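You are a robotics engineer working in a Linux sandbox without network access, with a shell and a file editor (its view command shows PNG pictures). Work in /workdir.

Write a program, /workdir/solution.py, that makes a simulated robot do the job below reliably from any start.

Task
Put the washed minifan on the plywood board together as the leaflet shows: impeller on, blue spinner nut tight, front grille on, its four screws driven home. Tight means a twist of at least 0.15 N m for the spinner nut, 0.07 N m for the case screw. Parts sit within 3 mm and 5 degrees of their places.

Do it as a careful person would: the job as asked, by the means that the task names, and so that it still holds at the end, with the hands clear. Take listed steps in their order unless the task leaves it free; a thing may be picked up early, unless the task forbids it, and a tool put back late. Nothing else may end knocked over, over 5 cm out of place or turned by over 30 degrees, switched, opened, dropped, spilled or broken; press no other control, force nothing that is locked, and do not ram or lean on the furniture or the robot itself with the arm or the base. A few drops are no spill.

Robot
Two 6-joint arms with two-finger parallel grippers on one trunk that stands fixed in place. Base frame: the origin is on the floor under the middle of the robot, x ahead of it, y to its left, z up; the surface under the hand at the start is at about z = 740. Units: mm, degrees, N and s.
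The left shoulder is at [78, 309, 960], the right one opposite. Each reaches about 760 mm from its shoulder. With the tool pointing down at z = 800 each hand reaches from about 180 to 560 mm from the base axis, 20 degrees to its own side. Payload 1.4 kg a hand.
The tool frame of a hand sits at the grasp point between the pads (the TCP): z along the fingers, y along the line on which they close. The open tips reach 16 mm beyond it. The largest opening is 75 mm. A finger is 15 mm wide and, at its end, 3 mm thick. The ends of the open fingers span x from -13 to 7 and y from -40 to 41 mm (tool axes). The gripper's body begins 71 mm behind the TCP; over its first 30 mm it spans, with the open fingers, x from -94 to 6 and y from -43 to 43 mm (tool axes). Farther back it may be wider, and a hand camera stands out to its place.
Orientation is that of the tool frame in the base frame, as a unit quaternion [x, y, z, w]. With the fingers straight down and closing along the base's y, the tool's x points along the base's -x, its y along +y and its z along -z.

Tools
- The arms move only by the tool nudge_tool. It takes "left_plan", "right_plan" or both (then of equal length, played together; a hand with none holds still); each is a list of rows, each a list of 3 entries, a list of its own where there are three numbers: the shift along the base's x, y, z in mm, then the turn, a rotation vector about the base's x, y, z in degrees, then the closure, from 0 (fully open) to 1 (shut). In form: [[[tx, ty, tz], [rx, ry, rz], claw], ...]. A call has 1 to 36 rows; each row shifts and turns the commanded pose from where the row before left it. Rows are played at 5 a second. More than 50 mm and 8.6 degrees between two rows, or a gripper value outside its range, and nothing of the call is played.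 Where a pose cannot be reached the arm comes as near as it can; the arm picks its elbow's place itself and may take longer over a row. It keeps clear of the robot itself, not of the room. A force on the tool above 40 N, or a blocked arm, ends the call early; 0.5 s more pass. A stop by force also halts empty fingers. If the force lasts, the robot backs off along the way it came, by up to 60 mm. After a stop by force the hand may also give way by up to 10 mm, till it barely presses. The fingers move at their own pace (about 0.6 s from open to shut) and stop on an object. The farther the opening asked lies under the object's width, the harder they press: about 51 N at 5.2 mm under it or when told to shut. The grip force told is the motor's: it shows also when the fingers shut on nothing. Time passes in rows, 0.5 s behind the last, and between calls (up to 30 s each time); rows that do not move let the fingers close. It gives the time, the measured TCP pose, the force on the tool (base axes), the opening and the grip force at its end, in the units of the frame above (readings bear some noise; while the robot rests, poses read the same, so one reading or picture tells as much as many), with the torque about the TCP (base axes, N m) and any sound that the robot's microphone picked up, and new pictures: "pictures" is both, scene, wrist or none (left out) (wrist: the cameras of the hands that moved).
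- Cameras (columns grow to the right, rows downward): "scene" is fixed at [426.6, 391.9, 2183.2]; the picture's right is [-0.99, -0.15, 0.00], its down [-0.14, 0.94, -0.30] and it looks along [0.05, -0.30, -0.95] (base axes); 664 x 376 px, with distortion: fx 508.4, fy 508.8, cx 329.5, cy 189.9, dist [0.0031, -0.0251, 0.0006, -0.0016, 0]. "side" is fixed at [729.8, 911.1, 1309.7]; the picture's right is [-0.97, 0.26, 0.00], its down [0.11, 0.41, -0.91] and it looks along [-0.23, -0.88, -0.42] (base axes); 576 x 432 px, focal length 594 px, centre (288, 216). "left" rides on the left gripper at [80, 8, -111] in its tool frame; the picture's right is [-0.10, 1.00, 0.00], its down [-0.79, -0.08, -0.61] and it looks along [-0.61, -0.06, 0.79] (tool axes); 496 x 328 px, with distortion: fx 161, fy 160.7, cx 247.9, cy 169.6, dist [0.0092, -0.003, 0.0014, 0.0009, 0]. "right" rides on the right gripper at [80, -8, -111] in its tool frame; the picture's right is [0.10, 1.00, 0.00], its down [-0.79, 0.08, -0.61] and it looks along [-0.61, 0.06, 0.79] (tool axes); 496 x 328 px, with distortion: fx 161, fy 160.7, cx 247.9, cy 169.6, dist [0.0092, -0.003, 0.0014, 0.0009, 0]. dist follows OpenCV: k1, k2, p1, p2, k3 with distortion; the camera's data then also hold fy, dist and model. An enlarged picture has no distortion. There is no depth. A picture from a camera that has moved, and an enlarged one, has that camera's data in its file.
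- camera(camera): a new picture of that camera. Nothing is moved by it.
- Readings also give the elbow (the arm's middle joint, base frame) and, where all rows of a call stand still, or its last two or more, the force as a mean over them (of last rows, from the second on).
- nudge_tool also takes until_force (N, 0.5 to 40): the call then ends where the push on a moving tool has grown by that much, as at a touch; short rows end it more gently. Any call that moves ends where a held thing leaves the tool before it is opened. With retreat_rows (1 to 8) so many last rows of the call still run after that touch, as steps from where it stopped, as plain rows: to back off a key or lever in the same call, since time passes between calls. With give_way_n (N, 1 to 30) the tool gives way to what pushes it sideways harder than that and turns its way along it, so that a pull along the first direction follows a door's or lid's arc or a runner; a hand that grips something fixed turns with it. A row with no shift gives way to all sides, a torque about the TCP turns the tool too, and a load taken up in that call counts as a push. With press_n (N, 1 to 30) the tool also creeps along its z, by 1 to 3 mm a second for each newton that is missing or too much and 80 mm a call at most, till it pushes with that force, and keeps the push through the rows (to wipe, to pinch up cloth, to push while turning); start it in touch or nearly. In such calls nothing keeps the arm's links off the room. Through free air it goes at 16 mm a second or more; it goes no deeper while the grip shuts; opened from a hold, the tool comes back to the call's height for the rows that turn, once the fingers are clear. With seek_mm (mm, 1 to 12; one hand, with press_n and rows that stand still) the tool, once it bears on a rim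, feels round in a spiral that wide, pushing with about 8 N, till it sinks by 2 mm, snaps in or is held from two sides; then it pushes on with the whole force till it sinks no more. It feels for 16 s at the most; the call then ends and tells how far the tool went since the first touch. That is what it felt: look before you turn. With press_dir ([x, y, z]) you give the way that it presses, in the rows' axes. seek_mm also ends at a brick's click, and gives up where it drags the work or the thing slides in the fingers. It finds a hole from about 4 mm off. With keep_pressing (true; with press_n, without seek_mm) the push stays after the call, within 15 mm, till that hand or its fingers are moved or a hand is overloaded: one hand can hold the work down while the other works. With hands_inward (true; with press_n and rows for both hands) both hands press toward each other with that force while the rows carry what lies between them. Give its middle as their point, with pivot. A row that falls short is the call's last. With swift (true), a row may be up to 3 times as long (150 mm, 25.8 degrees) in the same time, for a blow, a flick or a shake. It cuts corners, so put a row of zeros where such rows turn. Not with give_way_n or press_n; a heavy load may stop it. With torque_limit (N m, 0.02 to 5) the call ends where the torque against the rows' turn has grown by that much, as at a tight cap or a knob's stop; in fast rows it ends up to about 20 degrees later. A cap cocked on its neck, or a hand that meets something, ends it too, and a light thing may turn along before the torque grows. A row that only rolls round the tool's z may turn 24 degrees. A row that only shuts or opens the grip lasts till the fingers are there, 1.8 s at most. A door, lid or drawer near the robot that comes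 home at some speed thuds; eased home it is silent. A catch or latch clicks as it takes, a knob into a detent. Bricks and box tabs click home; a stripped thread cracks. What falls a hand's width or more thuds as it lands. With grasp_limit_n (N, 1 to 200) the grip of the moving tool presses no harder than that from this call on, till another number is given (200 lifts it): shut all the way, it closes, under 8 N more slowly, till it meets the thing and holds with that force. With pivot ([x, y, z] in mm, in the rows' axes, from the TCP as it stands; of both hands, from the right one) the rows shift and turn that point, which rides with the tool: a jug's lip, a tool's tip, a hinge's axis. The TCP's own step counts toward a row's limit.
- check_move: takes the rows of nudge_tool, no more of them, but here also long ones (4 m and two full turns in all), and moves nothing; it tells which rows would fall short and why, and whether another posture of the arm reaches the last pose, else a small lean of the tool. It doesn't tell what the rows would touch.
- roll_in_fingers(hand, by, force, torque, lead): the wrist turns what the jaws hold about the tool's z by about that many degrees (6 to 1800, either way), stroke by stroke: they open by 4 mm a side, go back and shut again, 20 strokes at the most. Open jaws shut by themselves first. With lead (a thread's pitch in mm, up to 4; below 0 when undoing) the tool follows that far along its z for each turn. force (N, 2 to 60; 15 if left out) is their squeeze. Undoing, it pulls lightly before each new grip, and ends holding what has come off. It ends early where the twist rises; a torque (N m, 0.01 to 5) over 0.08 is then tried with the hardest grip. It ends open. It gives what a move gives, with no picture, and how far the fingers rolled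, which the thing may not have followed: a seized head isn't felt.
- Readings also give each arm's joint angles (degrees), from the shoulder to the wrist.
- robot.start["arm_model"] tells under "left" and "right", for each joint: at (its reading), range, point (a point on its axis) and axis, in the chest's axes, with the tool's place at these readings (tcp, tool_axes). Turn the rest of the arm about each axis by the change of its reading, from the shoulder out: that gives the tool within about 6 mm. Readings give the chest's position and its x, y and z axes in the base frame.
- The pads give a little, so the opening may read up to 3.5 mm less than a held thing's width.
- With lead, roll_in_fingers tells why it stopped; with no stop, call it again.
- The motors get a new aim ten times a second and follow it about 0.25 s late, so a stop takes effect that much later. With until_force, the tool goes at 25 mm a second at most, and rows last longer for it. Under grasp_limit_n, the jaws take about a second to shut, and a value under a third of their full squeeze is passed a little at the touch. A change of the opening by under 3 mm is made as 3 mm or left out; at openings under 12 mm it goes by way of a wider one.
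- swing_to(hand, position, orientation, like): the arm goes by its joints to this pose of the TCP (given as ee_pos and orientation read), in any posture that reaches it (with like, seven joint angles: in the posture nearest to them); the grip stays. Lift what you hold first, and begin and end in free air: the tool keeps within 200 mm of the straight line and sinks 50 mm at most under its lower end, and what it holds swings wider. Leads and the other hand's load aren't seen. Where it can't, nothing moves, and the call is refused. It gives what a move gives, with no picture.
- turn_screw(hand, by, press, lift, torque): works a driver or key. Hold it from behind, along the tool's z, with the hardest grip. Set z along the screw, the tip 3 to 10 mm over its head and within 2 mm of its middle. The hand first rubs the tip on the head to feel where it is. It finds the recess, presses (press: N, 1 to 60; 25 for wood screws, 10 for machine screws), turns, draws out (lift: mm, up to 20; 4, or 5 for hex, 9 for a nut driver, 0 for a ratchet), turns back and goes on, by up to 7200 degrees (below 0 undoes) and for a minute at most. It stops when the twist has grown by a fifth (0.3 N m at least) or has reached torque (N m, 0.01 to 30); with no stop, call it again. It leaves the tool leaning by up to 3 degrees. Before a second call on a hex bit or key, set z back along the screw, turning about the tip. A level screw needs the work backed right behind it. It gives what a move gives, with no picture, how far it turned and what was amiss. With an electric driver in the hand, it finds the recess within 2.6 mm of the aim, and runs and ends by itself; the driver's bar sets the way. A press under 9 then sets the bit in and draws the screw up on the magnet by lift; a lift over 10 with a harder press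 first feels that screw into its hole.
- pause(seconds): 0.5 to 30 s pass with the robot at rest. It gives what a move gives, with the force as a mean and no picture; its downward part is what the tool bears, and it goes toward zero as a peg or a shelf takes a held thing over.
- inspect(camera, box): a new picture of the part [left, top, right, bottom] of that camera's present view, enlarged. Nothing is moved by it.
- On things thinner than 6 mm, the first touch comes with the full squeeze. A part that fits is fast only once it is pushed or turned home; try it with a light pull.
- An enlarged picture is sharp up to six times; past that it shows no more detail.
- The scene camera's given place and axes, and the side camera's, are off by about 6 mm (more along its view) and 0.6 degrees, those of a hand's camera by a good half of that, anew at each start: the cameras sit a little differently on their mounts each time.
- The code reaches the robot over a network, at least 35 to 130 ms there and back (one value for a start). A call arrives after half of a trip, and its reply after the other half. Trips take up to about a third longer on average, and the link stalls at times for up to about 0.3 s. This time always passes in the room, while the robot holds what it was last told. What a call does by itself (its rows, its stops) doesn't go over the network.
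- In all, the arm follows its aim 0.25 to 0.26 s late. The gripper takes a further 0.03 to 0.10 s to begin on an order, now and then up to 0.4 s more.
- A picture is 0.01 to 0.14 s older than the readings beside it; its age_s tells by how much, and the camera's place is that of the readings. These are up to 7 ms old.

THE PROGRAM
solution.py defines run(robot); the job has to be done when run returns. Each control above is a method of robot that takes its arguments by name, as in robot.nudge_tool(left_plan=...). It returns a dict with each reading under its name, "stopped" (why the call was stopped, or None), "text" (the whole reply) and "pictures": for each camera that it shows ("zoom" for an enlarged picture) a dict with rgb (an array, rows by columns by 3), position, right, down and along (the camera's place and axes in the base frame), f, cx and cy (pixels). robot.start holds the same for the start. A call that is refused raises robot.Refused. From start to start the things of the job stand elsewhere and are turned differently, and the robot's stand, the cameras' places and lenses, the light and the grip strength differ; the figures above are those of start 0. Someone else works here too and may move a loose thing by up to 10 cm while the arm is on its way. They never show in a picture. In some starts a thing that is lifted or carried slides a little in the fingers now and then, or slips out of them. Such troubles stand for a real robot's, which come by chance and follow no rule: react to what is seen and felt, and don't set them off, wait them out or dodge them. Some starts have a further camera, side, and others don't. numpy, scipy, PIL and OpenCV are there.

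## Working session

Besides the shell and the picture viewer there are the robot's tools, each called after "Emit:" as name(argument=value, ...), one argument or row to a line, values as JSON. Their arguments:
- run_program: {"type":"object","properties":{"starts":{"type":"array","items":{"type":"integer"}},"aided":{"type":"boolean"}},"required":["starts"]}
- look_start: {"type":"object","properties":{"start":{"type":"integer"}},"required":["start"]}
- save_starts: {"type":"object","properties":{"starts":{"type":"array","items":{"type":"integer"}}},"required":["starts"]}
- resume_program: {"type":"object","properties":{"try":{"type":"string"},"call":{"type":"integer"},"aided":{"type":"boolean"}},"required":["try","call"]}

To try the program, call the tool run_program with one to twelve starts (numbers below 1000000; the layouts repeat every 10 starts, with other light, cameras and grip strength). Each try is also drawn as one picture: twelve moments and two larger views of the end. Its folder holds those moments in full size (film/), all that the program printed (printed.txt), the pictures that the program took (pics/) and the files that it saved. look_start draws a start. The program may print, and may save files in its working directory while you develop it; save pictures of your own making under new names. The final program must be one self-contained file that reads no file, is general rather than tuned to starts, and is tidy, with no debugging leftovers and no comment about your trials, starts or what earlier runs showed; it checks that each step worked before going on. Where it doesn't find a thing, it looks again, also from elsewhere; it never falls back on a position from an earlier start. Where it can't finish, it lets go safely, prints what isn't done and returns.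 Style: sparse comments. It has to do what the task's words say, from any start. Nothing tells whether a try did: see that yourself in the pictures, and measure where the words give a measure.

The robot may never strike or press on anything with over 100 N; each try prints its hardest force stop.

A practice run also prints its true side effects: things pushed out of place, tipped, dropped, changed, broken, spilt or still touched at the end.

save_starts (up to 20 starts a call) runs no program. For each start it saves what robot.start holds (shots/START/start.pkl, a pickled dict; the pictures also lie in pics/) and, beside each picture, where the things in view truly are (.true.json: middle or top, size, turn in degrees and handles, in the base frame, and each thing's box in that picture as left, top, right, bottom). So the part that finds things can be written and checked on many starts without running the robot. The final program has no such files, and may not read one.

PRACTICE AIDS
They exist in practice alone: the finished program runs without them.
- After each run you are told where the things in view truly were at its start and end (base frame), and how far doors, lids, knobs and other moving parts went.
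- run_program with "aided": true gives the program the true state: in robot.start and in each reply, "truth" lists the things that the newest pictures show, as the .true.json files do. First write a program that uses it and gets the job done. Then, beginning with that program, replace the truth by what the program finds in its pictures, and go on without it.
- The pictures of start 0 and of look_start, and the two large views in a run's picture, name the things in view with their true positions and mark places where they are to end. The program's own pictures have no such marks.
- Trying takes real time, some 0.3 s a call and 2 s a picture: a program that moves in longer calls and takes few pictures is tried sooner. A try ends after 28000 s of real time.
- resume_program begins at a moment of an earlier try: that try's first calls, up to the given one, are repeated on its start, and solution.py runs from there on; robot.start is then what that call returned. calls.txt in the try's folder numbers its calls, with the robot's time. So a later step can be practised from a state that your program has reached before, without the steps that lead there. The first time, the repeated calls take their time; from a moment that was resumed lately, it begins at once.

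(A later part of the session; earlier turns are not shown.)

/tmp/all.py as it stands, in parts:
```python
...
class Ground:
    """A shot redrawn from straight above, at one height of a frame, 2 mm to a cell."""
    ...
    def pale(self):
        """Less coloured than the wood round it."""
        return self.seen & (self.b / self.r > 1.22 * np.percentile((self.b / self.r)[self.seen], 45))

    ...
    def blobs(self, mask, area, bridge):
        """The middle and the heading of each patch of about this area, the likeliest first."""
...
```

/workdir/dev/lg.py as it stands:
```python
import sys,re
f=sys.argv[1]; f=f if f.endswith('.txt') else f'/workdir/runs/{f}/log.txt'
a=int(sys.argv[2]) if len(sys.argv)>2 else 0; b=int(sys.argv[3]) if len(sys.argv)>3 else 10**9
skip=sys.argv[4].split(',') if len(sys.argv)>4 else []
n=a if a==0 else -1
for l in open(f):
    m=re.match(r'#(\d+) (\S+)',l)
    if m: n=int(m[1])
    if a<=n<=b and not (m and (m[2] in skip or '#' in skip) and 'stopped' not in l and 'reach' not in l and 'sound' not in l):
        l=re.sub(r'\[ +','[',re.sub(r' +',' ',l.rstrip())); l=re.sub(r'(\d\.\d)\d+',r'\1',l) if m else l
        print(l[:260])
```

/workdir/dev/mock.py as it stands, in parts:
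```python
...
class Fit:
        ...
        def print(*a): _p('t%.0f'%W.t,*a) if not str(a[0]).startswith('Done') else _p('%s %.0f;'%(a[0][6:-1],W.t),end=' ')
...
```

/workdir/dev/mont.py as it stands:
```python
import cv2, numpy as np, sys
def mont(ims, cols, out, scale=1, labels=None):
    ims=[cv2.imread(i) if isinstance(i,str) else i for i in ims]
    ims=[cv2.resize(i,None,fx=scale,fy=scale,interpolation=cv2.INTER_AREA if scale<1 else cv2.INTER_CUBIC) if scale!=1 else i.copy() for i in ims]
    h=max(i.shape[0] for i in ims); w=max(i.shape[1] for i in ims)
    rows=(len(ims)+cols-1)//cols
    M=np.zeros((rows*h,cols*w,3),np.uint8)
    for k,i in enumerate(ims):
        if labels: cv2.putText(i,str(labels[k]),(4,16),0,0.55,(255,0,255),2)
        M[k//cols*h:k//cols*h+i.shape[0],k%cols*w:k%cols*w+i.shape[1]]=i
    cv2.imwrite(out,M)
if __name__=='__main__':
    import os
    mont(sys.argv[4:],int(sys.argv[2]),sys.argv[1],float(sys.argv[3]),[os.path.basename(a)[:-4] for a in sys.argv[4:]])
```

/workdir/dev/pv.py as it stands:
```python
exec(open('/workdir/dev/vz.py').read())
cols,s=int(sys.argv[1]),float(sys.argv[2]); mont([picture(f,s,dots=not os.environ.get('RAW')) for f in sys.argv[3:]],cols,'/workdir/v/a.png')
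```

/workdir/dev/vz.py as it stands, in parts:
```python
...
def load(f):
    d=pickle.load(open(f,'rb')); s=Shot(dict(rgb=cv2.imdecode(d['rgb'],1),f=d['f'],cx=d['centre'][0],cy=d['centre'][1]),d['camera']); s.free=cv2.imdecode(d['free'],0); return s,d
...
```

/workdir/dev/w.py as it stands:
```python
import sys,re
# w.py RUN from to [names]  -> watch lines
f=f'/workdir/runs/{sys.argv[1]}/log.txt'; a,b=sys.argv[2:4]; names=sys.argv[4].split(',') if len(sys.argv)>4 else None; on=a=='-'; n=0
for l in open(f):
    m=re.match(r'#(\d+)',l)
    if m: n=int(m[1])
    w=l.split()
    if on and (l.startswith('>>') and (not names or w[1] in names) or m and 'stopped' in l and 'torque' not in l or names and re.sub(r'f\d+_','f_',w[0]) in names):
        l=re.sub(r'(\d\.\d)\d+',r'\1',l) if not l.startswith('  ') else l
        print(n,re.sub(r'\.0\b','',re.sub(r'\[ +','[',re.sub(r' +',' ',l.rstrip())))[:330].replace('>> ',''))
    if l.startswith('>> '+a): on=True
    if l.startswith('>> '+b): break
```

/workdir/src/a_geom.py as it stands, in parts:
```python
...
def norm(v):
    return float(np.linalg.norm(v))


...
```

```bash
cd /workdir && python3 dev/lg.py 033_start8 451 510 | grep -v "f[0-9]*_\(grille\|head\)" | cut -c1-210; for s in 0 1 2 8 9; do python3 dev/w.py 033_start$s - draw_board slide_board | cut -c1-150; done
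```

```text
#451 lift t665.0 r at [-72.6 79.6 187.9] err [-0.0 -0.6 2.2] [0.1 -0.0 0.1 ] F [5.9 -0.2 1.5] M [-0.0, 0.0, -0.0] gap 31.5 46.4
>> strokes t665 False
#453 travel t669.2 l at [76.1 -44.9 224.6] err [-0.6 -1.1 0.5] [-0.1 -0.0 -0.6] F [-1.6 0.9 -1.6] M [-0.0, -0.0, -0.0] gap 75.0 0.2
 f129_driver_tip score 0.83 n 58 off [-2. 4.05 -0.68 1.11 -0.31 -0. ] 0.1s
>> sight_tip (array([-0.26, -0.69, -0.76]), array([4.07, -1.73, 0.07])) [([596.0, -22.0, 845.0], -14.0, 0)]
#457 travel t674.0 l at [-259.2 -131.9 220.8] err [0.1 1.3 0.2] [0.3 -0.2 0.6] F [2.3 0.2 1.5] M [0.0, 0.0, 0.0] gap 75.0 0.0
 f132_driver_tip score 0.60 n 70 off [-0.29 0.35 -0.91 -0.06 -0.16 0. ] 0.1s
>> sight_tip (array([0.19, 0.43, 0.98]), array([0.24, -0.57, -1.9 ])) [([596.0, -22.0, 845.0], -14.0, 0)]
>> aim t665 [-76.1 76.1] top 13.67 spot 13.07 [1.05 1.5 11.27] tilt 0.7 [148.54 1.42 68.68] [([596.0, -22.0, 845.0], -14.0, 0)]
#460 strokes t676.2 r at [-75.5 76.8 178.0] err [0.3 0.1 -3.1] [-0.0 0.0 -0.0] F [3.1 1.3 -0.3] M [-0.0, 0.0, -0.0] gap 31.5 46.5
 f134_driver_tip score 0.66 n 88 off [-0.37 -1.09 2.91 0.05 -0.41 0. ] 0.2s
>> sight_tip (array([0.19, 0.43, 0.89]), array([-0.45, 0.69, 2.03])) [([596.0, -22.0, 845.0], -14.0, 0)]
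#462 hover t678.1 r at [-75.6 74.7 181.8] err [0.5 -0.4 0.6] [-0.2 -0.0 0.1] F [1.4 -0.4 -0.5] M [0.0, 0.0, -0.0] gap 31.5 46.7
 f136_driver_tip score 0.63 n 80 off [0.19 -0.27 2.25 0.13 -0.41 0. ] 0.2s
>> sight_tip (array([0.17, 0.39, 0.99]), array([-0.48, -0.27, 1.26])) [([596.0, -22.0, 845.0], -14.0, 0)]
#464 hover t680.0 r at [-76.1 72.8 179.9] err [0.2 0.2 -1.2] [-0.1 -0.0 0.1] F [2.6 0.1 -0.8] M [-0.0, 0.0, 0.0] gap 31.5 46.7
 f138_driver_tip score 0.64 n 87 off [0.7 0.72 2.09 0.27 -0.59 0. ] 0.2s
>> sight_tip (array([0.2 , 0.43, 0.87]), array([-0.43, -1.41, 1.22])) [([596.0, -22.0, 845.0], -14.0, 0)]
#466 land t682.0 r at [-74.8 73.0 172.6 ] err [11.5 10.1 27.8] [3.7 -6.2 1.7] F [4.5 -0.5 10.6] M [-0.1, 0.0, -0.0] gap 31.5 46.6
>> land t682 [2.54 1.23 -4.11] 10.6 -0.02
#467 turn t685.1 r at [-77.7 69.4 172.7 ] err [11.5 1.5 26.7] [0.8 -5.5 -1.0] F [-0.2 2.2 13.1] M [-0.0, 0.2, 0.0] gap 31.5 46.7
>> turn -44 [5.6 -6.68 -3.92] drift [1.41 -2.79 0.38] tw 0.0 13.1
#468 lift t688.1 r at [-75.9 72.0 180.6] err [-0.3 0.2 -0.3] [-0.1 0.2 -0.0] F [1.8 0.4 0. ] M [0.0, 0.0, -0.0] gap 31.5 46.7
 f140_driver_tip score 0.66 n 86 off [0.67 0.71 1.95 0.35 -0.68 0. ] 0.1s
>> sight_tip (array([0.12, 0.51, 1.04]), array([-0.33, -1.46, 0.91])) [([596.0, -22.0, 845.0], -37.0, 0)]
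#470 land t690.1 r at [-75.2 73.8 172.1 ] err [12.1 9.8 27.5] [3.7 -6.2 1.8 ] F [-1. -0.3 7.8] M [-0.0, -0.0, -0.0] gap 31.5 47.0
>> land t690 [2.13 1.96 -4.44] 7.8 -0.03
#471 turn t693.5 r at [-77.3 68.9 172.1] err [13.1 2.6 27.1 ] [0.9 -6.0 -1.4] F [-1.9 -2.5 7.2] M [0.0, -0.0, 0.0] gap 31.5 47.3
>> turn -44 [4.5 -6.85 -4.34] drift [2.19 -4.19 0.19] tw 0.05 7.2
#472 lift t696.5 r at [-76.1 71.9 180.9] err [-0.4 0.4 0.0] [-0.1 0.0 -0.1] F [1.9 0.7 -0.4] M [0.0, 0.0, 0.0] gap 31.5 46.1
 f142_driver_tip score 0.64 n 81 off [4.44 -2.01 3.68 -0.54 -1.99 0. ] 0.1s
>> sight_tip (array([0.2 , 0.54, 1.11]), array([-5.05, -1.13, 2.56])) [([596.0, -22.0, 845.0], -63.0, 0)]
#474 hover t698.5 r at [-73.7 71.2 180.1] err [0.4 -0.3 -0.6] [0.0 0.0 -0.0] F [3. -0.1 -0.1] M [-0.0, 0.0, -0.0] gap 31.5 46.3
 f144_driver_tip score 0.62 n 82 off [4.98 2.59 4.15 -0.07 -2.65 -0. ] 0.2s
>> sight_tip (array([0.19, 0.55, 1.12]), array([-3.11, -5.34, 3.04])) [([596.0, -22.0, 845.0], -63.0, 0)]
#476 land t700.4 r at [-68.3 73.1 164.2] err [10.5 7. 20.3] [2.7 -5.3 1.5 ] F [-1.7 0.6 3.4] M [0.0, -0.1, -0.0] gap 31.5 46.6
>> land t700 [10.23 2.52 -12.12] 3.4 -0.01
#477 lift t701.8 r at [-73.4 71.6 191.7] err [0.9 0.1 3.2] [0.4 -0.4 -0.1] F [-1. -0.6 -0.4] M [0.0, -0.0, -0.0] gap 31.5 46.3
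>> strokes t702 False
#479 travel t706.1 l at [76.9 -44.2 221.2] err [-0.6 -2.2 -2.7] [-0.3 0.3 -0.1] F [0.3 -1.1 -0.8] M [0.0, 0.0, -0.0] gap 75.0 0.0
 f147_driver_tip score 0.82 n 58 off [7.14 -1.73 2.25 -0.43 -1.87 0. ] 0.1s
>> sight_tip (array([-0.8 , -0.27, 0.69]), array([-6.17, -1.95, 1.64])) [([596.0, -22.0, 845.0], -63.0, 0)]
#483 travel t711.1 l at [-259.7 -131.6 222.7] err [1.0 1.4 2.3] [0.0 -0.4 0.2] F [-1.8 0.5 -2.1] M [-0.0, 0.0, 0.0] gap 75.0 0.0
 f150_driver_tip score 0.65 n 68 off [-2.68 -2.76 1.44 -1.81 -0.35 0. ] 0.2s
>> sight_tip (array([-0. , 0.69, 1.2 ]), array([0.89, 3.07, 0.23])) [([596.0, -22.0, 845.0], -63.0, 0)]
>> aim t702 [-76.1 76.1] top 14.23 spot 12.72 [-4.78 -4.71 20.55] tilt 2.7 [142.3 -1.32 70.04] [([596.0, -22.0, 845.0], -63.0, 0)]
#486 strokes t713.3 r at [-76.3 74.2 173.8] err [-0.4 0.7 -1.9] [0.0 0.2 0.3] F [3.5 0.3 0.9] M [0.0, 0.0, -0.0] gap 31.5 46.7
 f152_driver_tip score 0.67 n 88 off [1.21 0.11 -1.19 0.49 -0.2 0. ] 0.2s
>> sight_tip None [([596.0, -22.0, 845.0], -63.0, 0)]
#489 travel t715.1 l at [-258.8 -131.5 220.0] err [0.3 0.7 -0.5] [-0.3 0.2 -0. ] F [0.2 0.7 0.6] M [-0.0, -0.0, 0.0] gap 75.0 0.0
 f155_driver_tip score 0.65 n 88 off [2.16 0.24 -1.19 0.47 -0.3 0. ] 0.2s
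>> sight_tip None [([596.0, -22.0, 845.0], -63.0, 0)]
#493 travel t717.4 l at [-216.5 -158.4 248.7] err [0.7 -1.4 -1.2] [-0.1 -0. -0.3] F [0.3 -1.1 0.6] M [0.0, -0.0, -0.0] gap 75.0 0.1
 f158_driver_tip score 0.59 n 86 off [2.98 -0.25 -1.49 0.35 -0.38 0. ] 0.1s
>> sight_tip (array([-1.13, 0.55, 0.51]), array([-1.54, -1.9 , -2. ])) [([596.0, -22.0, 845.0], -63.0, 0)]
#496 hover t719.7 r at [-74.8 77.1 174.7] err [-0.5 1.0 -1.0] [-0.0 0.0 0.1] F [7.3 2.1 2.2] M [-0.0, 0.0, 0.0] gap 31.5 45.9
 f160_driver_tip score 0.57 n 86 off [2.59 -0.4 -1.57 0.31 -0.14 0. ] 0.1s
>> sight_tip (array([-1.11, 0.61, 0.42]), array([-1.3 , -1.61, -2. ])) [([596.0, -22.0, 845.0], -63.0, 0)]
#498 hover t721.6 r at [-73.4 81.0 174.5 ] err [-0.4 0.0 -1.1] [-0.2 0.3 0.0] F [2.4 1. -0.4] M [0.0, 0.0, -0.0] gap 31.5 46.2
 f162_driver_tip score 0.59 n 86 off [0.87 -1.19 -0.97 0.17 -0.05 0. ] 0.1s
>> sight_tip (array([-0.73, 0.47, 0.65]), array([-0.63, 0.09, -1.62])) [([596.0, -22.0, 845.0], -63.0, 0)]
#500 hover t723.5 r at [-72.1 82.8 175.6] err [0.1 -0.2 -0.2] [-0.0 -0.0 -0.1] F [4.4 1.3 0.1] M [0.0, 0.0, 0.0] gap 31.5 47.1
 f164_driver_tip score 0.60 n 86 off [-0.66 -2.5 -0.11 -0.17 0.11 0. ] 0.2s
>> sight_tip (array([-0.82, 0.57, 0.6 ]), array([0.09, 1.91, -0.71])) [([596.0, -22.0, 845.0], -63.0, 0)]
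#502 land t725.6 r at [-72. 81.4 168.5] err [10.2 12.3 28.2] [4.4 -5.8 2.5] F [-4.5 -0.6 8.1] M [0.1, 0.0, 0.0] gap 31.5 46.3
>> land t726 [0.6 0.05 -2.8 ] 8.1 0.05
#503 turn t728.7 r at [-68.5 70.1 169.6] err [17.9 -0.2 28.6] [1.6 -7.3 -2.4 ] F [0.1 -2.7 6.1] M [-0.0, -0.3, 0.0] gap 31.5 46.1
>> turn -45 [1.22 -1.33 -1.61] drift [1.47 -2.79 0.89] tw 0.03 6.1
#504 lift t731.7 r at [-72.4 82.9 175.4] err [0.4 -0.7 -0.1] [0. -0.0 0.0] F [-5. -1.5 -2.9] M [0.0, -0.0, 0.0] gap 31.5 46.3
 f166_driver_tip score 0.55 n 80 off [8.87 -2.77 3.48 0.1 -3.43 0. ] 0.2s
 f167_driver_tip score 0.58 n 80 off [9.51 -4.27 2.67 0.03 -4.69 0. ] 0.8s
>> sight_tip (array([-0.8 , 0.67, 0.63]), array([-9.54, -1.98, 2.04])) [([596.0, -22.0, 844.0], -147.0, 0)]
#506 hover t734.5 r at [-66.3 81.1 176.1] err [-0. 0.3 0.5] [0.0 0.0 -0.0] F [-2.9 -0.7 -1.3] M [0.0, -0.0, 0.0] gap 31.5 45.8
 f169_driver_tip score 0.57 n 82 off [2.94 2.78 4.26 0.24 -3.28 -0. ] 0.2s
>> sight_tip (array([-0.78, 0.67, 0.56]), array([-0.3 , -4.57, 3.69])) [([596.0, -22.0, 844.0], -147.0, 0)]
#508 land t736.4 r at [-64.7 81.9 166.3] err [10.9 10.6 26.7] [3.8 -5.7 2.3] F [1.2 1. 8.7] M [0.1, -0.0, -0.0] gap 31.5 46.1
>> land t736 [3.92 1.85 -4.9 ] 8.7 -0.06
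#509 lift t737.8 r at [-66.7 81.7 185.1] err [0.5 -0.3 1.9] [0.1 -0.3 -0.0] F [-6.2 -1.5 -3.4] M [-0.0, -0.0, -0.0] gap 31.5 46.1
>> strokes t738 False
29 slide_board t48 [107.6 -32.3 0. ] [508.3 -80.6 841] -136.8 [('motor cag', [([512, -88, 797], -137, 0)])]
45 slide_board t68 [18. 0. 0.] [502.6 -84.3 841.1 ] -135.9 [('motor cag', [([508, -92, 797], -136, 0)])]
29 slide_board t49 [86 -75.2 0. ] [491.4 -28.6 840.9] -140.5 [('motor cag', [([496, -36, 797], -141, 0)])]
30 slide_board t51 [74.9 -96.3 0. ] [479.7 -16.6 840.9] -78.3 [('motor cag', [([486, -14, 797], -79, 0)])]
29 slide_board t50 [96.3 -74.9 0. ] [492 -10.2 841.1] -138.6 [('motor cag', [([495, -19, 797], -139, 0)])]
29 slide_board t51 [126.1 -105.1 0. ] [510.4 -90.1 840.9] -99 [('motor cag', [([519, -91, 797], -99, 0)])]
```

```bash
cd /workdir && for s in 8 2 1 9 0; do echo == $s; grep -E "^#[0-9]+ \S+ t\S+ r at" runs/033_start$s/log.txt | sed -E 's/^#([0-9]+) (\S+) t(\S+) .* gap (\S+) (\S+).*/\1 \2 \3 \4 \5/' | awk '$1>370 && $5>20 { if ((($4-g)^2>0.02) || (($5-f)^2>4)) {printf "%s %s t%s %s/%s; ", $1,$2,$3,$4,$5; g=$4; f=$5} }' | cut -c1-1300; echo; done
```

```text
== 8
380 take t534.9 32.8/53.6; 413 strokes t595.4 32.5/53.1; 443 lift t652.2 31.5/47.3; 526 lift t762.5 31.2/45.5; 530 land t766.4 31.5/46.7; 531 lift t767.8 31.2/45.9; 583 lift t839.1 31.0/44.6; 677 hover t959.6 30.8/43.4; 682 land t965.2 31.0/43.5; 683 lift t966.6 30.8/43.3; 692 strokes t978.4 30.8/53.7; 700 hover t986.3 30.5/53.1; 702 hover t988.3 30.8/52.9; 728 turn t1024.7 30.5/53.3; 795 lift t1131.4 30.2/51.1; 831 lift t1178.0 30.0/50.9; 859 lift t1214.9 30.2/50.3; 871 travel t1239.1 30.0/50.5; 900 take t1265.5 33.0/31.1; 902 travel t1273.9 0.0/41.3; 924 take t1294.1 32.8/32.4; 947 grip_peg t1322.1 17.8/54.2; 948 slide_board t1326.7 18.2/53.8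; 963 grip_peg t1346.0 17.8/53.6; 

== 2
384 take t553.3 32.5/59.2; 385 take t555.1 32.3/58.7; 386 travel t557.2 0.0/45.2; 405 take t583.4 32.6/59.6; 408 travel t594.4 31.6/53.0; 701 take t1069.4 32.6/35.2; 723 grip_peg t1097.1 17.7/58.7; 724 slide_board t1101.9 18.9/59.0; 726 release t1107.5 18.7/59.5; 739 grip_peg t1123.5 17.5/58.9; 740 slide_board t1125.5 17.7/58.8; 741 slide_board t1127.9 17.9/59.5; 755 grip_peg t1144.3 17.7/59.3; 757 slide_board t1148.8 18.0/58.8; 771 grip_peg t1166.6 17.5/58.9; 772 slide_board t1168.4 17.7/59.0; 773 slide_board t1170.6 17.9/59.2; 774 release t1171.7 17.7/58.7; 

== 1
402 take t558.7 33.2/34.2; 424 take t593.2 32.5/56.0; 448 travel t641.3 31.5/56.8; 535 lift t786.6 31.1/55.6; 760 lift t1151.8 30.8/52.8; 800 take t1203.5 33.2/33.9; 845 grip_peg t1260.6 17.8/56.5; 846 slide_board t1265.1 18.2/57.5; 

== 9
371 settle t515.8 32.3/31.7; 392 take t542.1 32.7/52.4; 437 lift t623.6 32.3/50.6; 535 turn t802.0 31.9/49.4; 608 lift t919.7 31.9/47.3; 616 turn t934.0 31.5/47.2; 673 take t1009.3 32.3/30.1; 699 grip_peg t1040.9 17.5/52.8; 

== 0
381 take t525.4 32.4/30.1; 401 take t557.4 32.8/50.8; 495 turn t718.5 32.4/51.1; 608 turn t906.8 32.0/51.3; 719 take t1062.8 32.8/29.6; 725 release t1076.1 32.4/29.6; 742 grip_peg t1095.2 17.6/51.6; 
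```

```bash
cd /workdir && for s in 0 1 2 9; do echo == $s; n=$(python3 dev/w.py 033_start$s put_screws xxx draw_tight | grep draw_tight | head -1 | cut -d' ' -f1); python3 dev/lg.py 033_start$s $((n-22)) $((n+45)) | grep -E "^>> (turn|land|sight_tip|draw_tight|aim|drive_screw)" | sed -E 's/^>> sight_tip .*\[\(\[([^]]*)\], (\S+), .*/yaw \2/; s/drift \[[^]]*\]//; s/>> turn (\S+) \[.*\] +tw (\S+) (\S+)/\1:\2\/\3/; s/>> land.*/LAND/; s/>> aim \S+ \[[^]]*\] (top \S+).*/\1/; s/>> draw_tight \S+ (\S+).*/DT \1/; s/>> drive_screw.*/END/' | tr '\n' ' ' | sed 's/END.*//' ; echo; done; grep -l -i "crack" runs/*/log.txt runs/*/printed.txt | head
```

```text
== 0
LAND -44:0.01/6.3 yaw -15.0 yaw -15.0 yaw -15.0 LAND -44:0.07/7.2 yaw -104.0 yaw -104.0 LAND -16:-0.03/3.5 STOP -17:0.05/10.3 -21:0.12/11.7 -26:0.14/8.3 -31:0.18/9.3 -36:0.23/9.9 -41:0.17/11.2 -46:0.22/12.1 DT False yaw 165.0 yaw 165.0 top 10.59 yaw 165.0 yaw 165.0 LAND 42:-0.03/-3.0 STOP 41:0.04/11.0 37:0.06/13.3 32:0.23/9.3 28:0.28/10.6 DT True yaw 149.0 yaw 149.0 top 10.99 
== 1
yaw 70.0 yaw 70.0 LAND -44:0.05/9.1 yaw -21.0 yaw -21.0 LAND -44:0.04/8.5 yaw -112.0 yaw -112.0 yaw -112.0 LAND -43:-0.02/1.5 STOP -44:0.11/6.6 -48:0.14/8.5 DT False yaw 153.0 yaw 153.0 top 10.67 yaw 153.0 yaw 153.0 LAND 29:0.01/-1.4 STOP 28:0.0/9.6 24:0.17/11.1 20:0.16/10.1 14:0.18/10.5 9:0.3/10.8 DT True yaw 125.0 yaw 125.0 top 11.12 
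== 2
yaw 170.0 LAND -44:0.02/8.6 yaw 79.0 yaw 79.0 LAND -44:0.05/7.4 yaw -10.0 yaw -10.0 LAND -16:0.01/1.8 STOP -16:0.03/10.1 -21:0.07/13.7 -26:0.12/11.7 -31:0.12/12.4 -37:0.08/14.0 -41:0.13/13.2 -47:0.16/11.8 DT False yaw -104.0 yaw -104.0 top 10.08 yaw -104.0 LAND 39:-0.04/-1.8 STOP 38:0.01/11.7 34:0.05/10.9 29:0.23/11.3 24:0.2/13.1 20:0.32/10.8 DT True yaw -127.0 yaw -127.0 top 9.85 
== 9
yaw 158.0 yaw 158.0 top 11.30 yaw 158.0 LAND -44:0.07/9.6 yaw 68.0 LAND -44:0.06/7.5 yaw -23.0 LAND -42:-0.03/1.9 STOP -42:0.01/11.9 -47:0.11/11.0 DT False yaw -117.0 yaw -117.0 top 11.00 yaw -117.0 LAND 40:-0.01/-1.3 STOP 39:0.03/10.9 35:0.1/13.7 30:0.16/12.3 25:0.21/12.9 20:0.24/13.8 DT True yaw -139.0 yaw -139.0 top 11.08 
```

```bash
cd /workdir && for s in 4 5 6 7 10 13; do echo $s $(ls runs/033_start$s | grep -E "^g[0-9]+_-8[0-9]" | tr '\n' ' '); done; python3 dev/lg.py 033_start13 161 208 | grep -v "^#" | cut -c1-100 | head -40; python3 dev/lg.py 033_start10 454 484 | cut -c1-100 | head -40
```

```text
4 g074_-83.pkl g075_-83.pkl g076_-83.pkl g083_-83.pkl g084_-83.pkl g085_-83.pkl
5 g085_-83.pkl g086_-83.pkl g089_-83.pkl g092_-83.pkl g093_-83.pkl g094_-83.pkl
6 g078_-83.pkl g079_-83.pkl g080_-83.pkl g081_-83.pkl g082_-83.pkl g085_-83.pkl
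7 g086_-83.pkl g087_-83.pkl g090_-83.pkl g091_-83.pkl g098_-83.pkl g099_-83.pkl
10 g088_-83.pkl g093_-83.pkl g096_-83.pkl g097_-83.pkl
13 g048_-83.pkl g053_-83.pkl g058_-83.pkl g063_-83.pkl g068_-83.pkl g069_-83.pkl
 f047_screw_in_holder score 0.50 n 95 off [1.98 -4.59 0.77 0.05 -0.17 -0. ] 0.1s
>> take t232 screw False 21.9 None
 f049_screw score 0.30 n 46 off [0.68 3.79 -7.24 -8.01 0. 1.18] 0.1s
 f050_screw score 0.27 n 80 off [0.1 -0.58 2.72 -11.89 -0.14 1.77] 0.1s
 f051_screw score 0.37 n 46 off [1.34 0.97 -5.88 -10.31 0.01 1.52] 0.1s
 f052_screw score 0.23 n 46 off [1.41 1.82 8.88 -2.14 0. 0.31] 0.1s
 f054_screw score 0.39 n 46 off [0.79 -1.8 -9.91 6.3 0.01 -0.93] 0.1s
 f055_screw score 0.22 n 80 off [-0.05 -0.18 0.46 6.17 -0.05 -0.91] 0.1s
 f056_screw score 0.27 n 46 off [-0.46 -0.69 -11.31 -7.96 0. 1.17] 0.1s
 f057_screw score 0.25 n 80 off [0.1 1.19 1.47 -3.68 -0.03 0.54] 0.1s
 f059_screw score 0.26 n 46 off [1.27 1.88 6.41 -6.08 -0. 0.89] 0.1s
 f060_screw score 0.33 n 46 off [-0.93 -1.61 -3.15 2.15 0.01 -0.31] 0.1s
 f061_screw score 0.31 n 46 off [0.4 0.22 -5.17 -5.37 0.01 0.79] 0.1s
 f062_screw score 0.19 n 80 off [1.54 2.08 6.06 -10.3 0. 1.51] 0.1s
 f064_screw score 0.47 n 46 off [0.58 8.17 -9.73 -10.96 -0.02 1.61] 0.1s
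 f065_screw score 0.23 n 80 off [0.22 -0.19 -1.81 -2.16 -0.03 0.32] 0.1s
 f066_screw score 0.22 n 46 off [0.05 -2.09 -0.01 14.64 -0. -2.15] 0.1s
 f067_screw score 0.21 n 80 off [0.9 -3.97 4.23 22.78 0.04 -3.34] 0.1s
>> search FAILED the screw was not found
>> put_screws FAILED the screw was not found
#454 travel t600.1 r at [220. -124.9 -13.6] err [1.4 -0.4 -0.5] [-0.1 0.0 -0.1] F [-0.9 -0.4 0.7] M 
 f087_screw_in_holder score 0.49 n 95 off [1.52 -1.45 0.81 -0.19 0.13 0. ] 0.1s
>> take t600 screw False 21.8 None
#457 travel t603.1 r at [239.8 -47.1 166.2] err [2.1 1.2 -1.4] [0.1 -0.1 0.1] F [-1.3 -0.3 -0.4] M [
#460 travel t606.2 r at [108.9 -86.8 0.2] err [-3.8 -2.5 13.5] [-1.1 -0.1 -0.0] F [-5.1 2. 26.6] M [
 f089_screw score 0.47 n 46 off [-0.7 1.77 -8.82 20.25 0.01 -2.98] 0.1s
 f090_screw score 0.34 n 80 off [1.73 -4.66 9. 6.05 0.06 -0.89] 0.1s
#463 travel t609.1 r at [135. -118.9 -19.9] err [-6.3 -10.3 -6.5] [-2.4 1.5 -0.7] F [-2.8 -2.3 12.5]
 f091_screw score 0.31 n 46 off [-0.05 6.8 4.82 -0.76 0. 0.11] 0.1s
 f092_screw score 0.54 n 80 off [1.97 -6.98 0.13 -4.01 -0.12 0.6 ] 0.1s
#466 travel t612.0 r at [133.5 -143.6 161.1] err [8.8 13.4 -6.6] [3.7 -0.9 0.9] F [0.2 -0.3 -0.5] M 
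#467 settle t613.0 r at [149.1 -139.6 167.7] err [0.2 -0.1 -0.0] [0. -0.0 0.2 ] F [1.2 1. 0.4] M [0.
#470 travel t615.7 r at [106.4 -90.8 -1.6] err [-2.9 -2.3 11.6] [-1.3 -0.6 -0.4] F [-4.9 1.6 22.7] M
 f094_screw score 0.38 n 46 off [-0.61 1.36 -5.51 2.59 -0.02 -0.38] 0.1s
 f095_screw score 0.36 n 80 off [3. 1.58 5.48 -7.22 -0.01 1.06] 0.1s
#473 travel t619.6 r at [306.3 19.6 156.2] err [2.9 0.9 -11.3] [0.9 -0.1 0.0] F [2. -0.1 0.9] M [-0.
#474 settle t620.6 r at [308.9 16.5 167.7] err [-1.1 1.4 0.0] [0.5 -0.0 0. ] F [-0.8 -0.9 -1.7] M [0
#477 travel t623.5 r at [78.8 52.0 154.4] err [1.5 -0.7 -0.6] [-0.1 -0.1 0.0] F [-3.6 -1.3 -0.8] M [
#480 travel t626.8 r at [98.6 61.2 30.0] err [0. 0. 0.] [0. 0. -0.] F [2.1 -1.5 5.5] M [0.2, 0.0, -0
#481 travel t627.7 r at [71.8 88. 48.1] err [-2.0 -1.2 -1.9 ] [-0.3 0.7 0.1] F [-5.4 -2.3 -0.8] M [0
#482 travel t630.8 r at [87.0 66.9 29.6] err [0. 0. 0.] [-0. -0. -0.] F [-2.5 -2.5 5.1] M [0.2, 0.0,
#483 travel t631.8 r at [59.0 94.7 44.4] err [-0.4 -1.1 -5.2] [-0.3 0.4 -0.1] F [-5.5 -1.2 -0.4] M [
#484 travel t635.9 r at [89.5 67.6 30.5] err [0. 0. 0.] [-0. -0. 0.] F [-2.2 -2.2 5.8] M [0.2, 0.0, 
```

```bash
cd /workdir && python3 dev/pv.py 3 1.2 runs/033_start10/g0{88,93}_-83.pkl runs/033_start13/g0{48,53}_-83.pkl runs/033_start4/g083_-83.pkl runs/033_start7/g091_-83.pkl
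```

```text
(no output)
```

View /workdir/v/a.png

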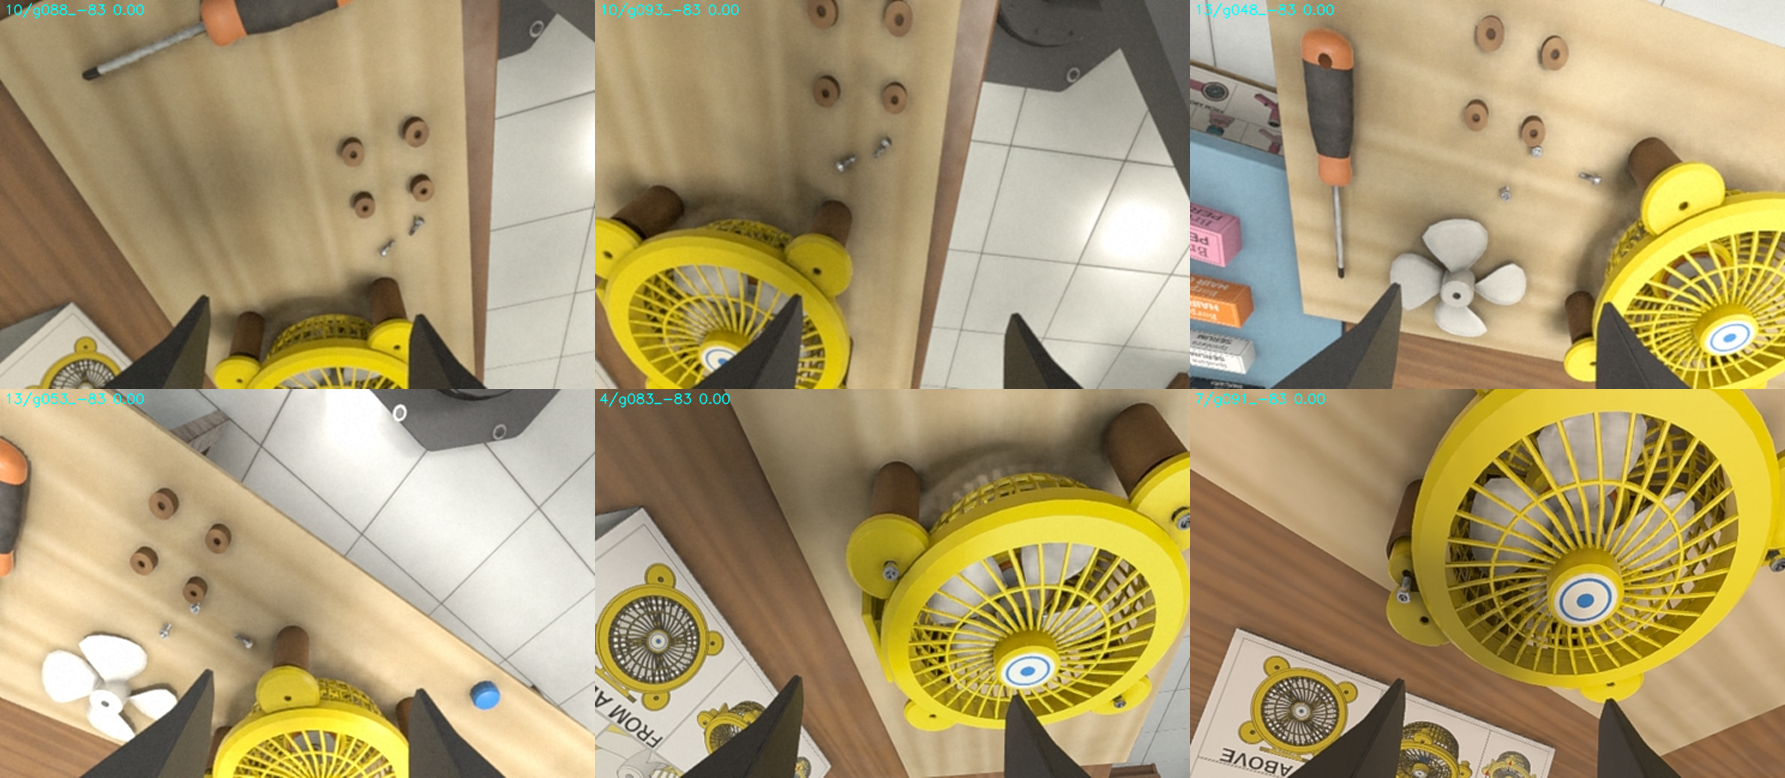

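```bash
cd /workdir && cat > dev/t51.py <<'E'
exec(open('/workdir/dev/vz.py').read())
ims=[]
for f in sorted(glob.glob('/workdir/runs/033_start1[03]/g*_-83.pkl'))[:8]:
    s,d=load(f); b=d['meta']['board']
    g=Ground(s,b,-83,450,280); g.seen&=np.linalg.norm(g.points[...,:2],axis=2)>125
    m=g.pale(); print(f[-22:],[(p[:2].round().tolist(),round(w)) for p,w in list(g.blobs(m,110,2))[:6]])
    im=np.dstack([g.b,g.g,g.r]).clip(0,255).astype(np.uint8); im[~g.seen]=0; im[m]=(255,0,255); ims.append(cv2.resize(im[::-1,150:],None,fx=1.5,fy=1.5,interpolation=cv2.INTER_NEAREST))
mont(ims,4,'/workdir/v/a.png')
E
python3 dev/t51.py; cp v/a.png v/b.png; python3 dev/pv.py 4 .9 runs/033_start10/f0{89,92}_screw.pkl runs/033_start13/f0{49,51,54,56,59,64}_screw.pkl
```

```text
3_start10/g088_-83.pkl [([128.0, -82.0], 135), ([145.0, -115.0], 135)]
3_start10/g093_-83.pkl [([125.0, -85.0], 125), ([-107.0, 82.0], 136), ([142.0, -117.0], 151)]
3_start10/g096_-83.pkl []
3_start10/g097_-83.pkl [([-175.0, 106.0], 138), ([-175.0, -108.0], 67), ([119.0, 63.0], 173)]
3_start13/g048_-83.pkl [([187.0, -23.0], 0), ([171.0, -63.0], 45)]
3_start13/g053_-83.pkl [([171.0, -58.0], 64), ([186.0, -18.0], 90)]
3_start13/g058_-83.pkl [([170.0, -65.0], 0), ([185.0, -24.0], 90)]
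3_start13/g063_-83.pkl [([-152.0, 164.0], 110), ([-126.0, 24.0], 153), ([-86.0, -95.0], 156), ([-129.0, 41.0], 0)]
```

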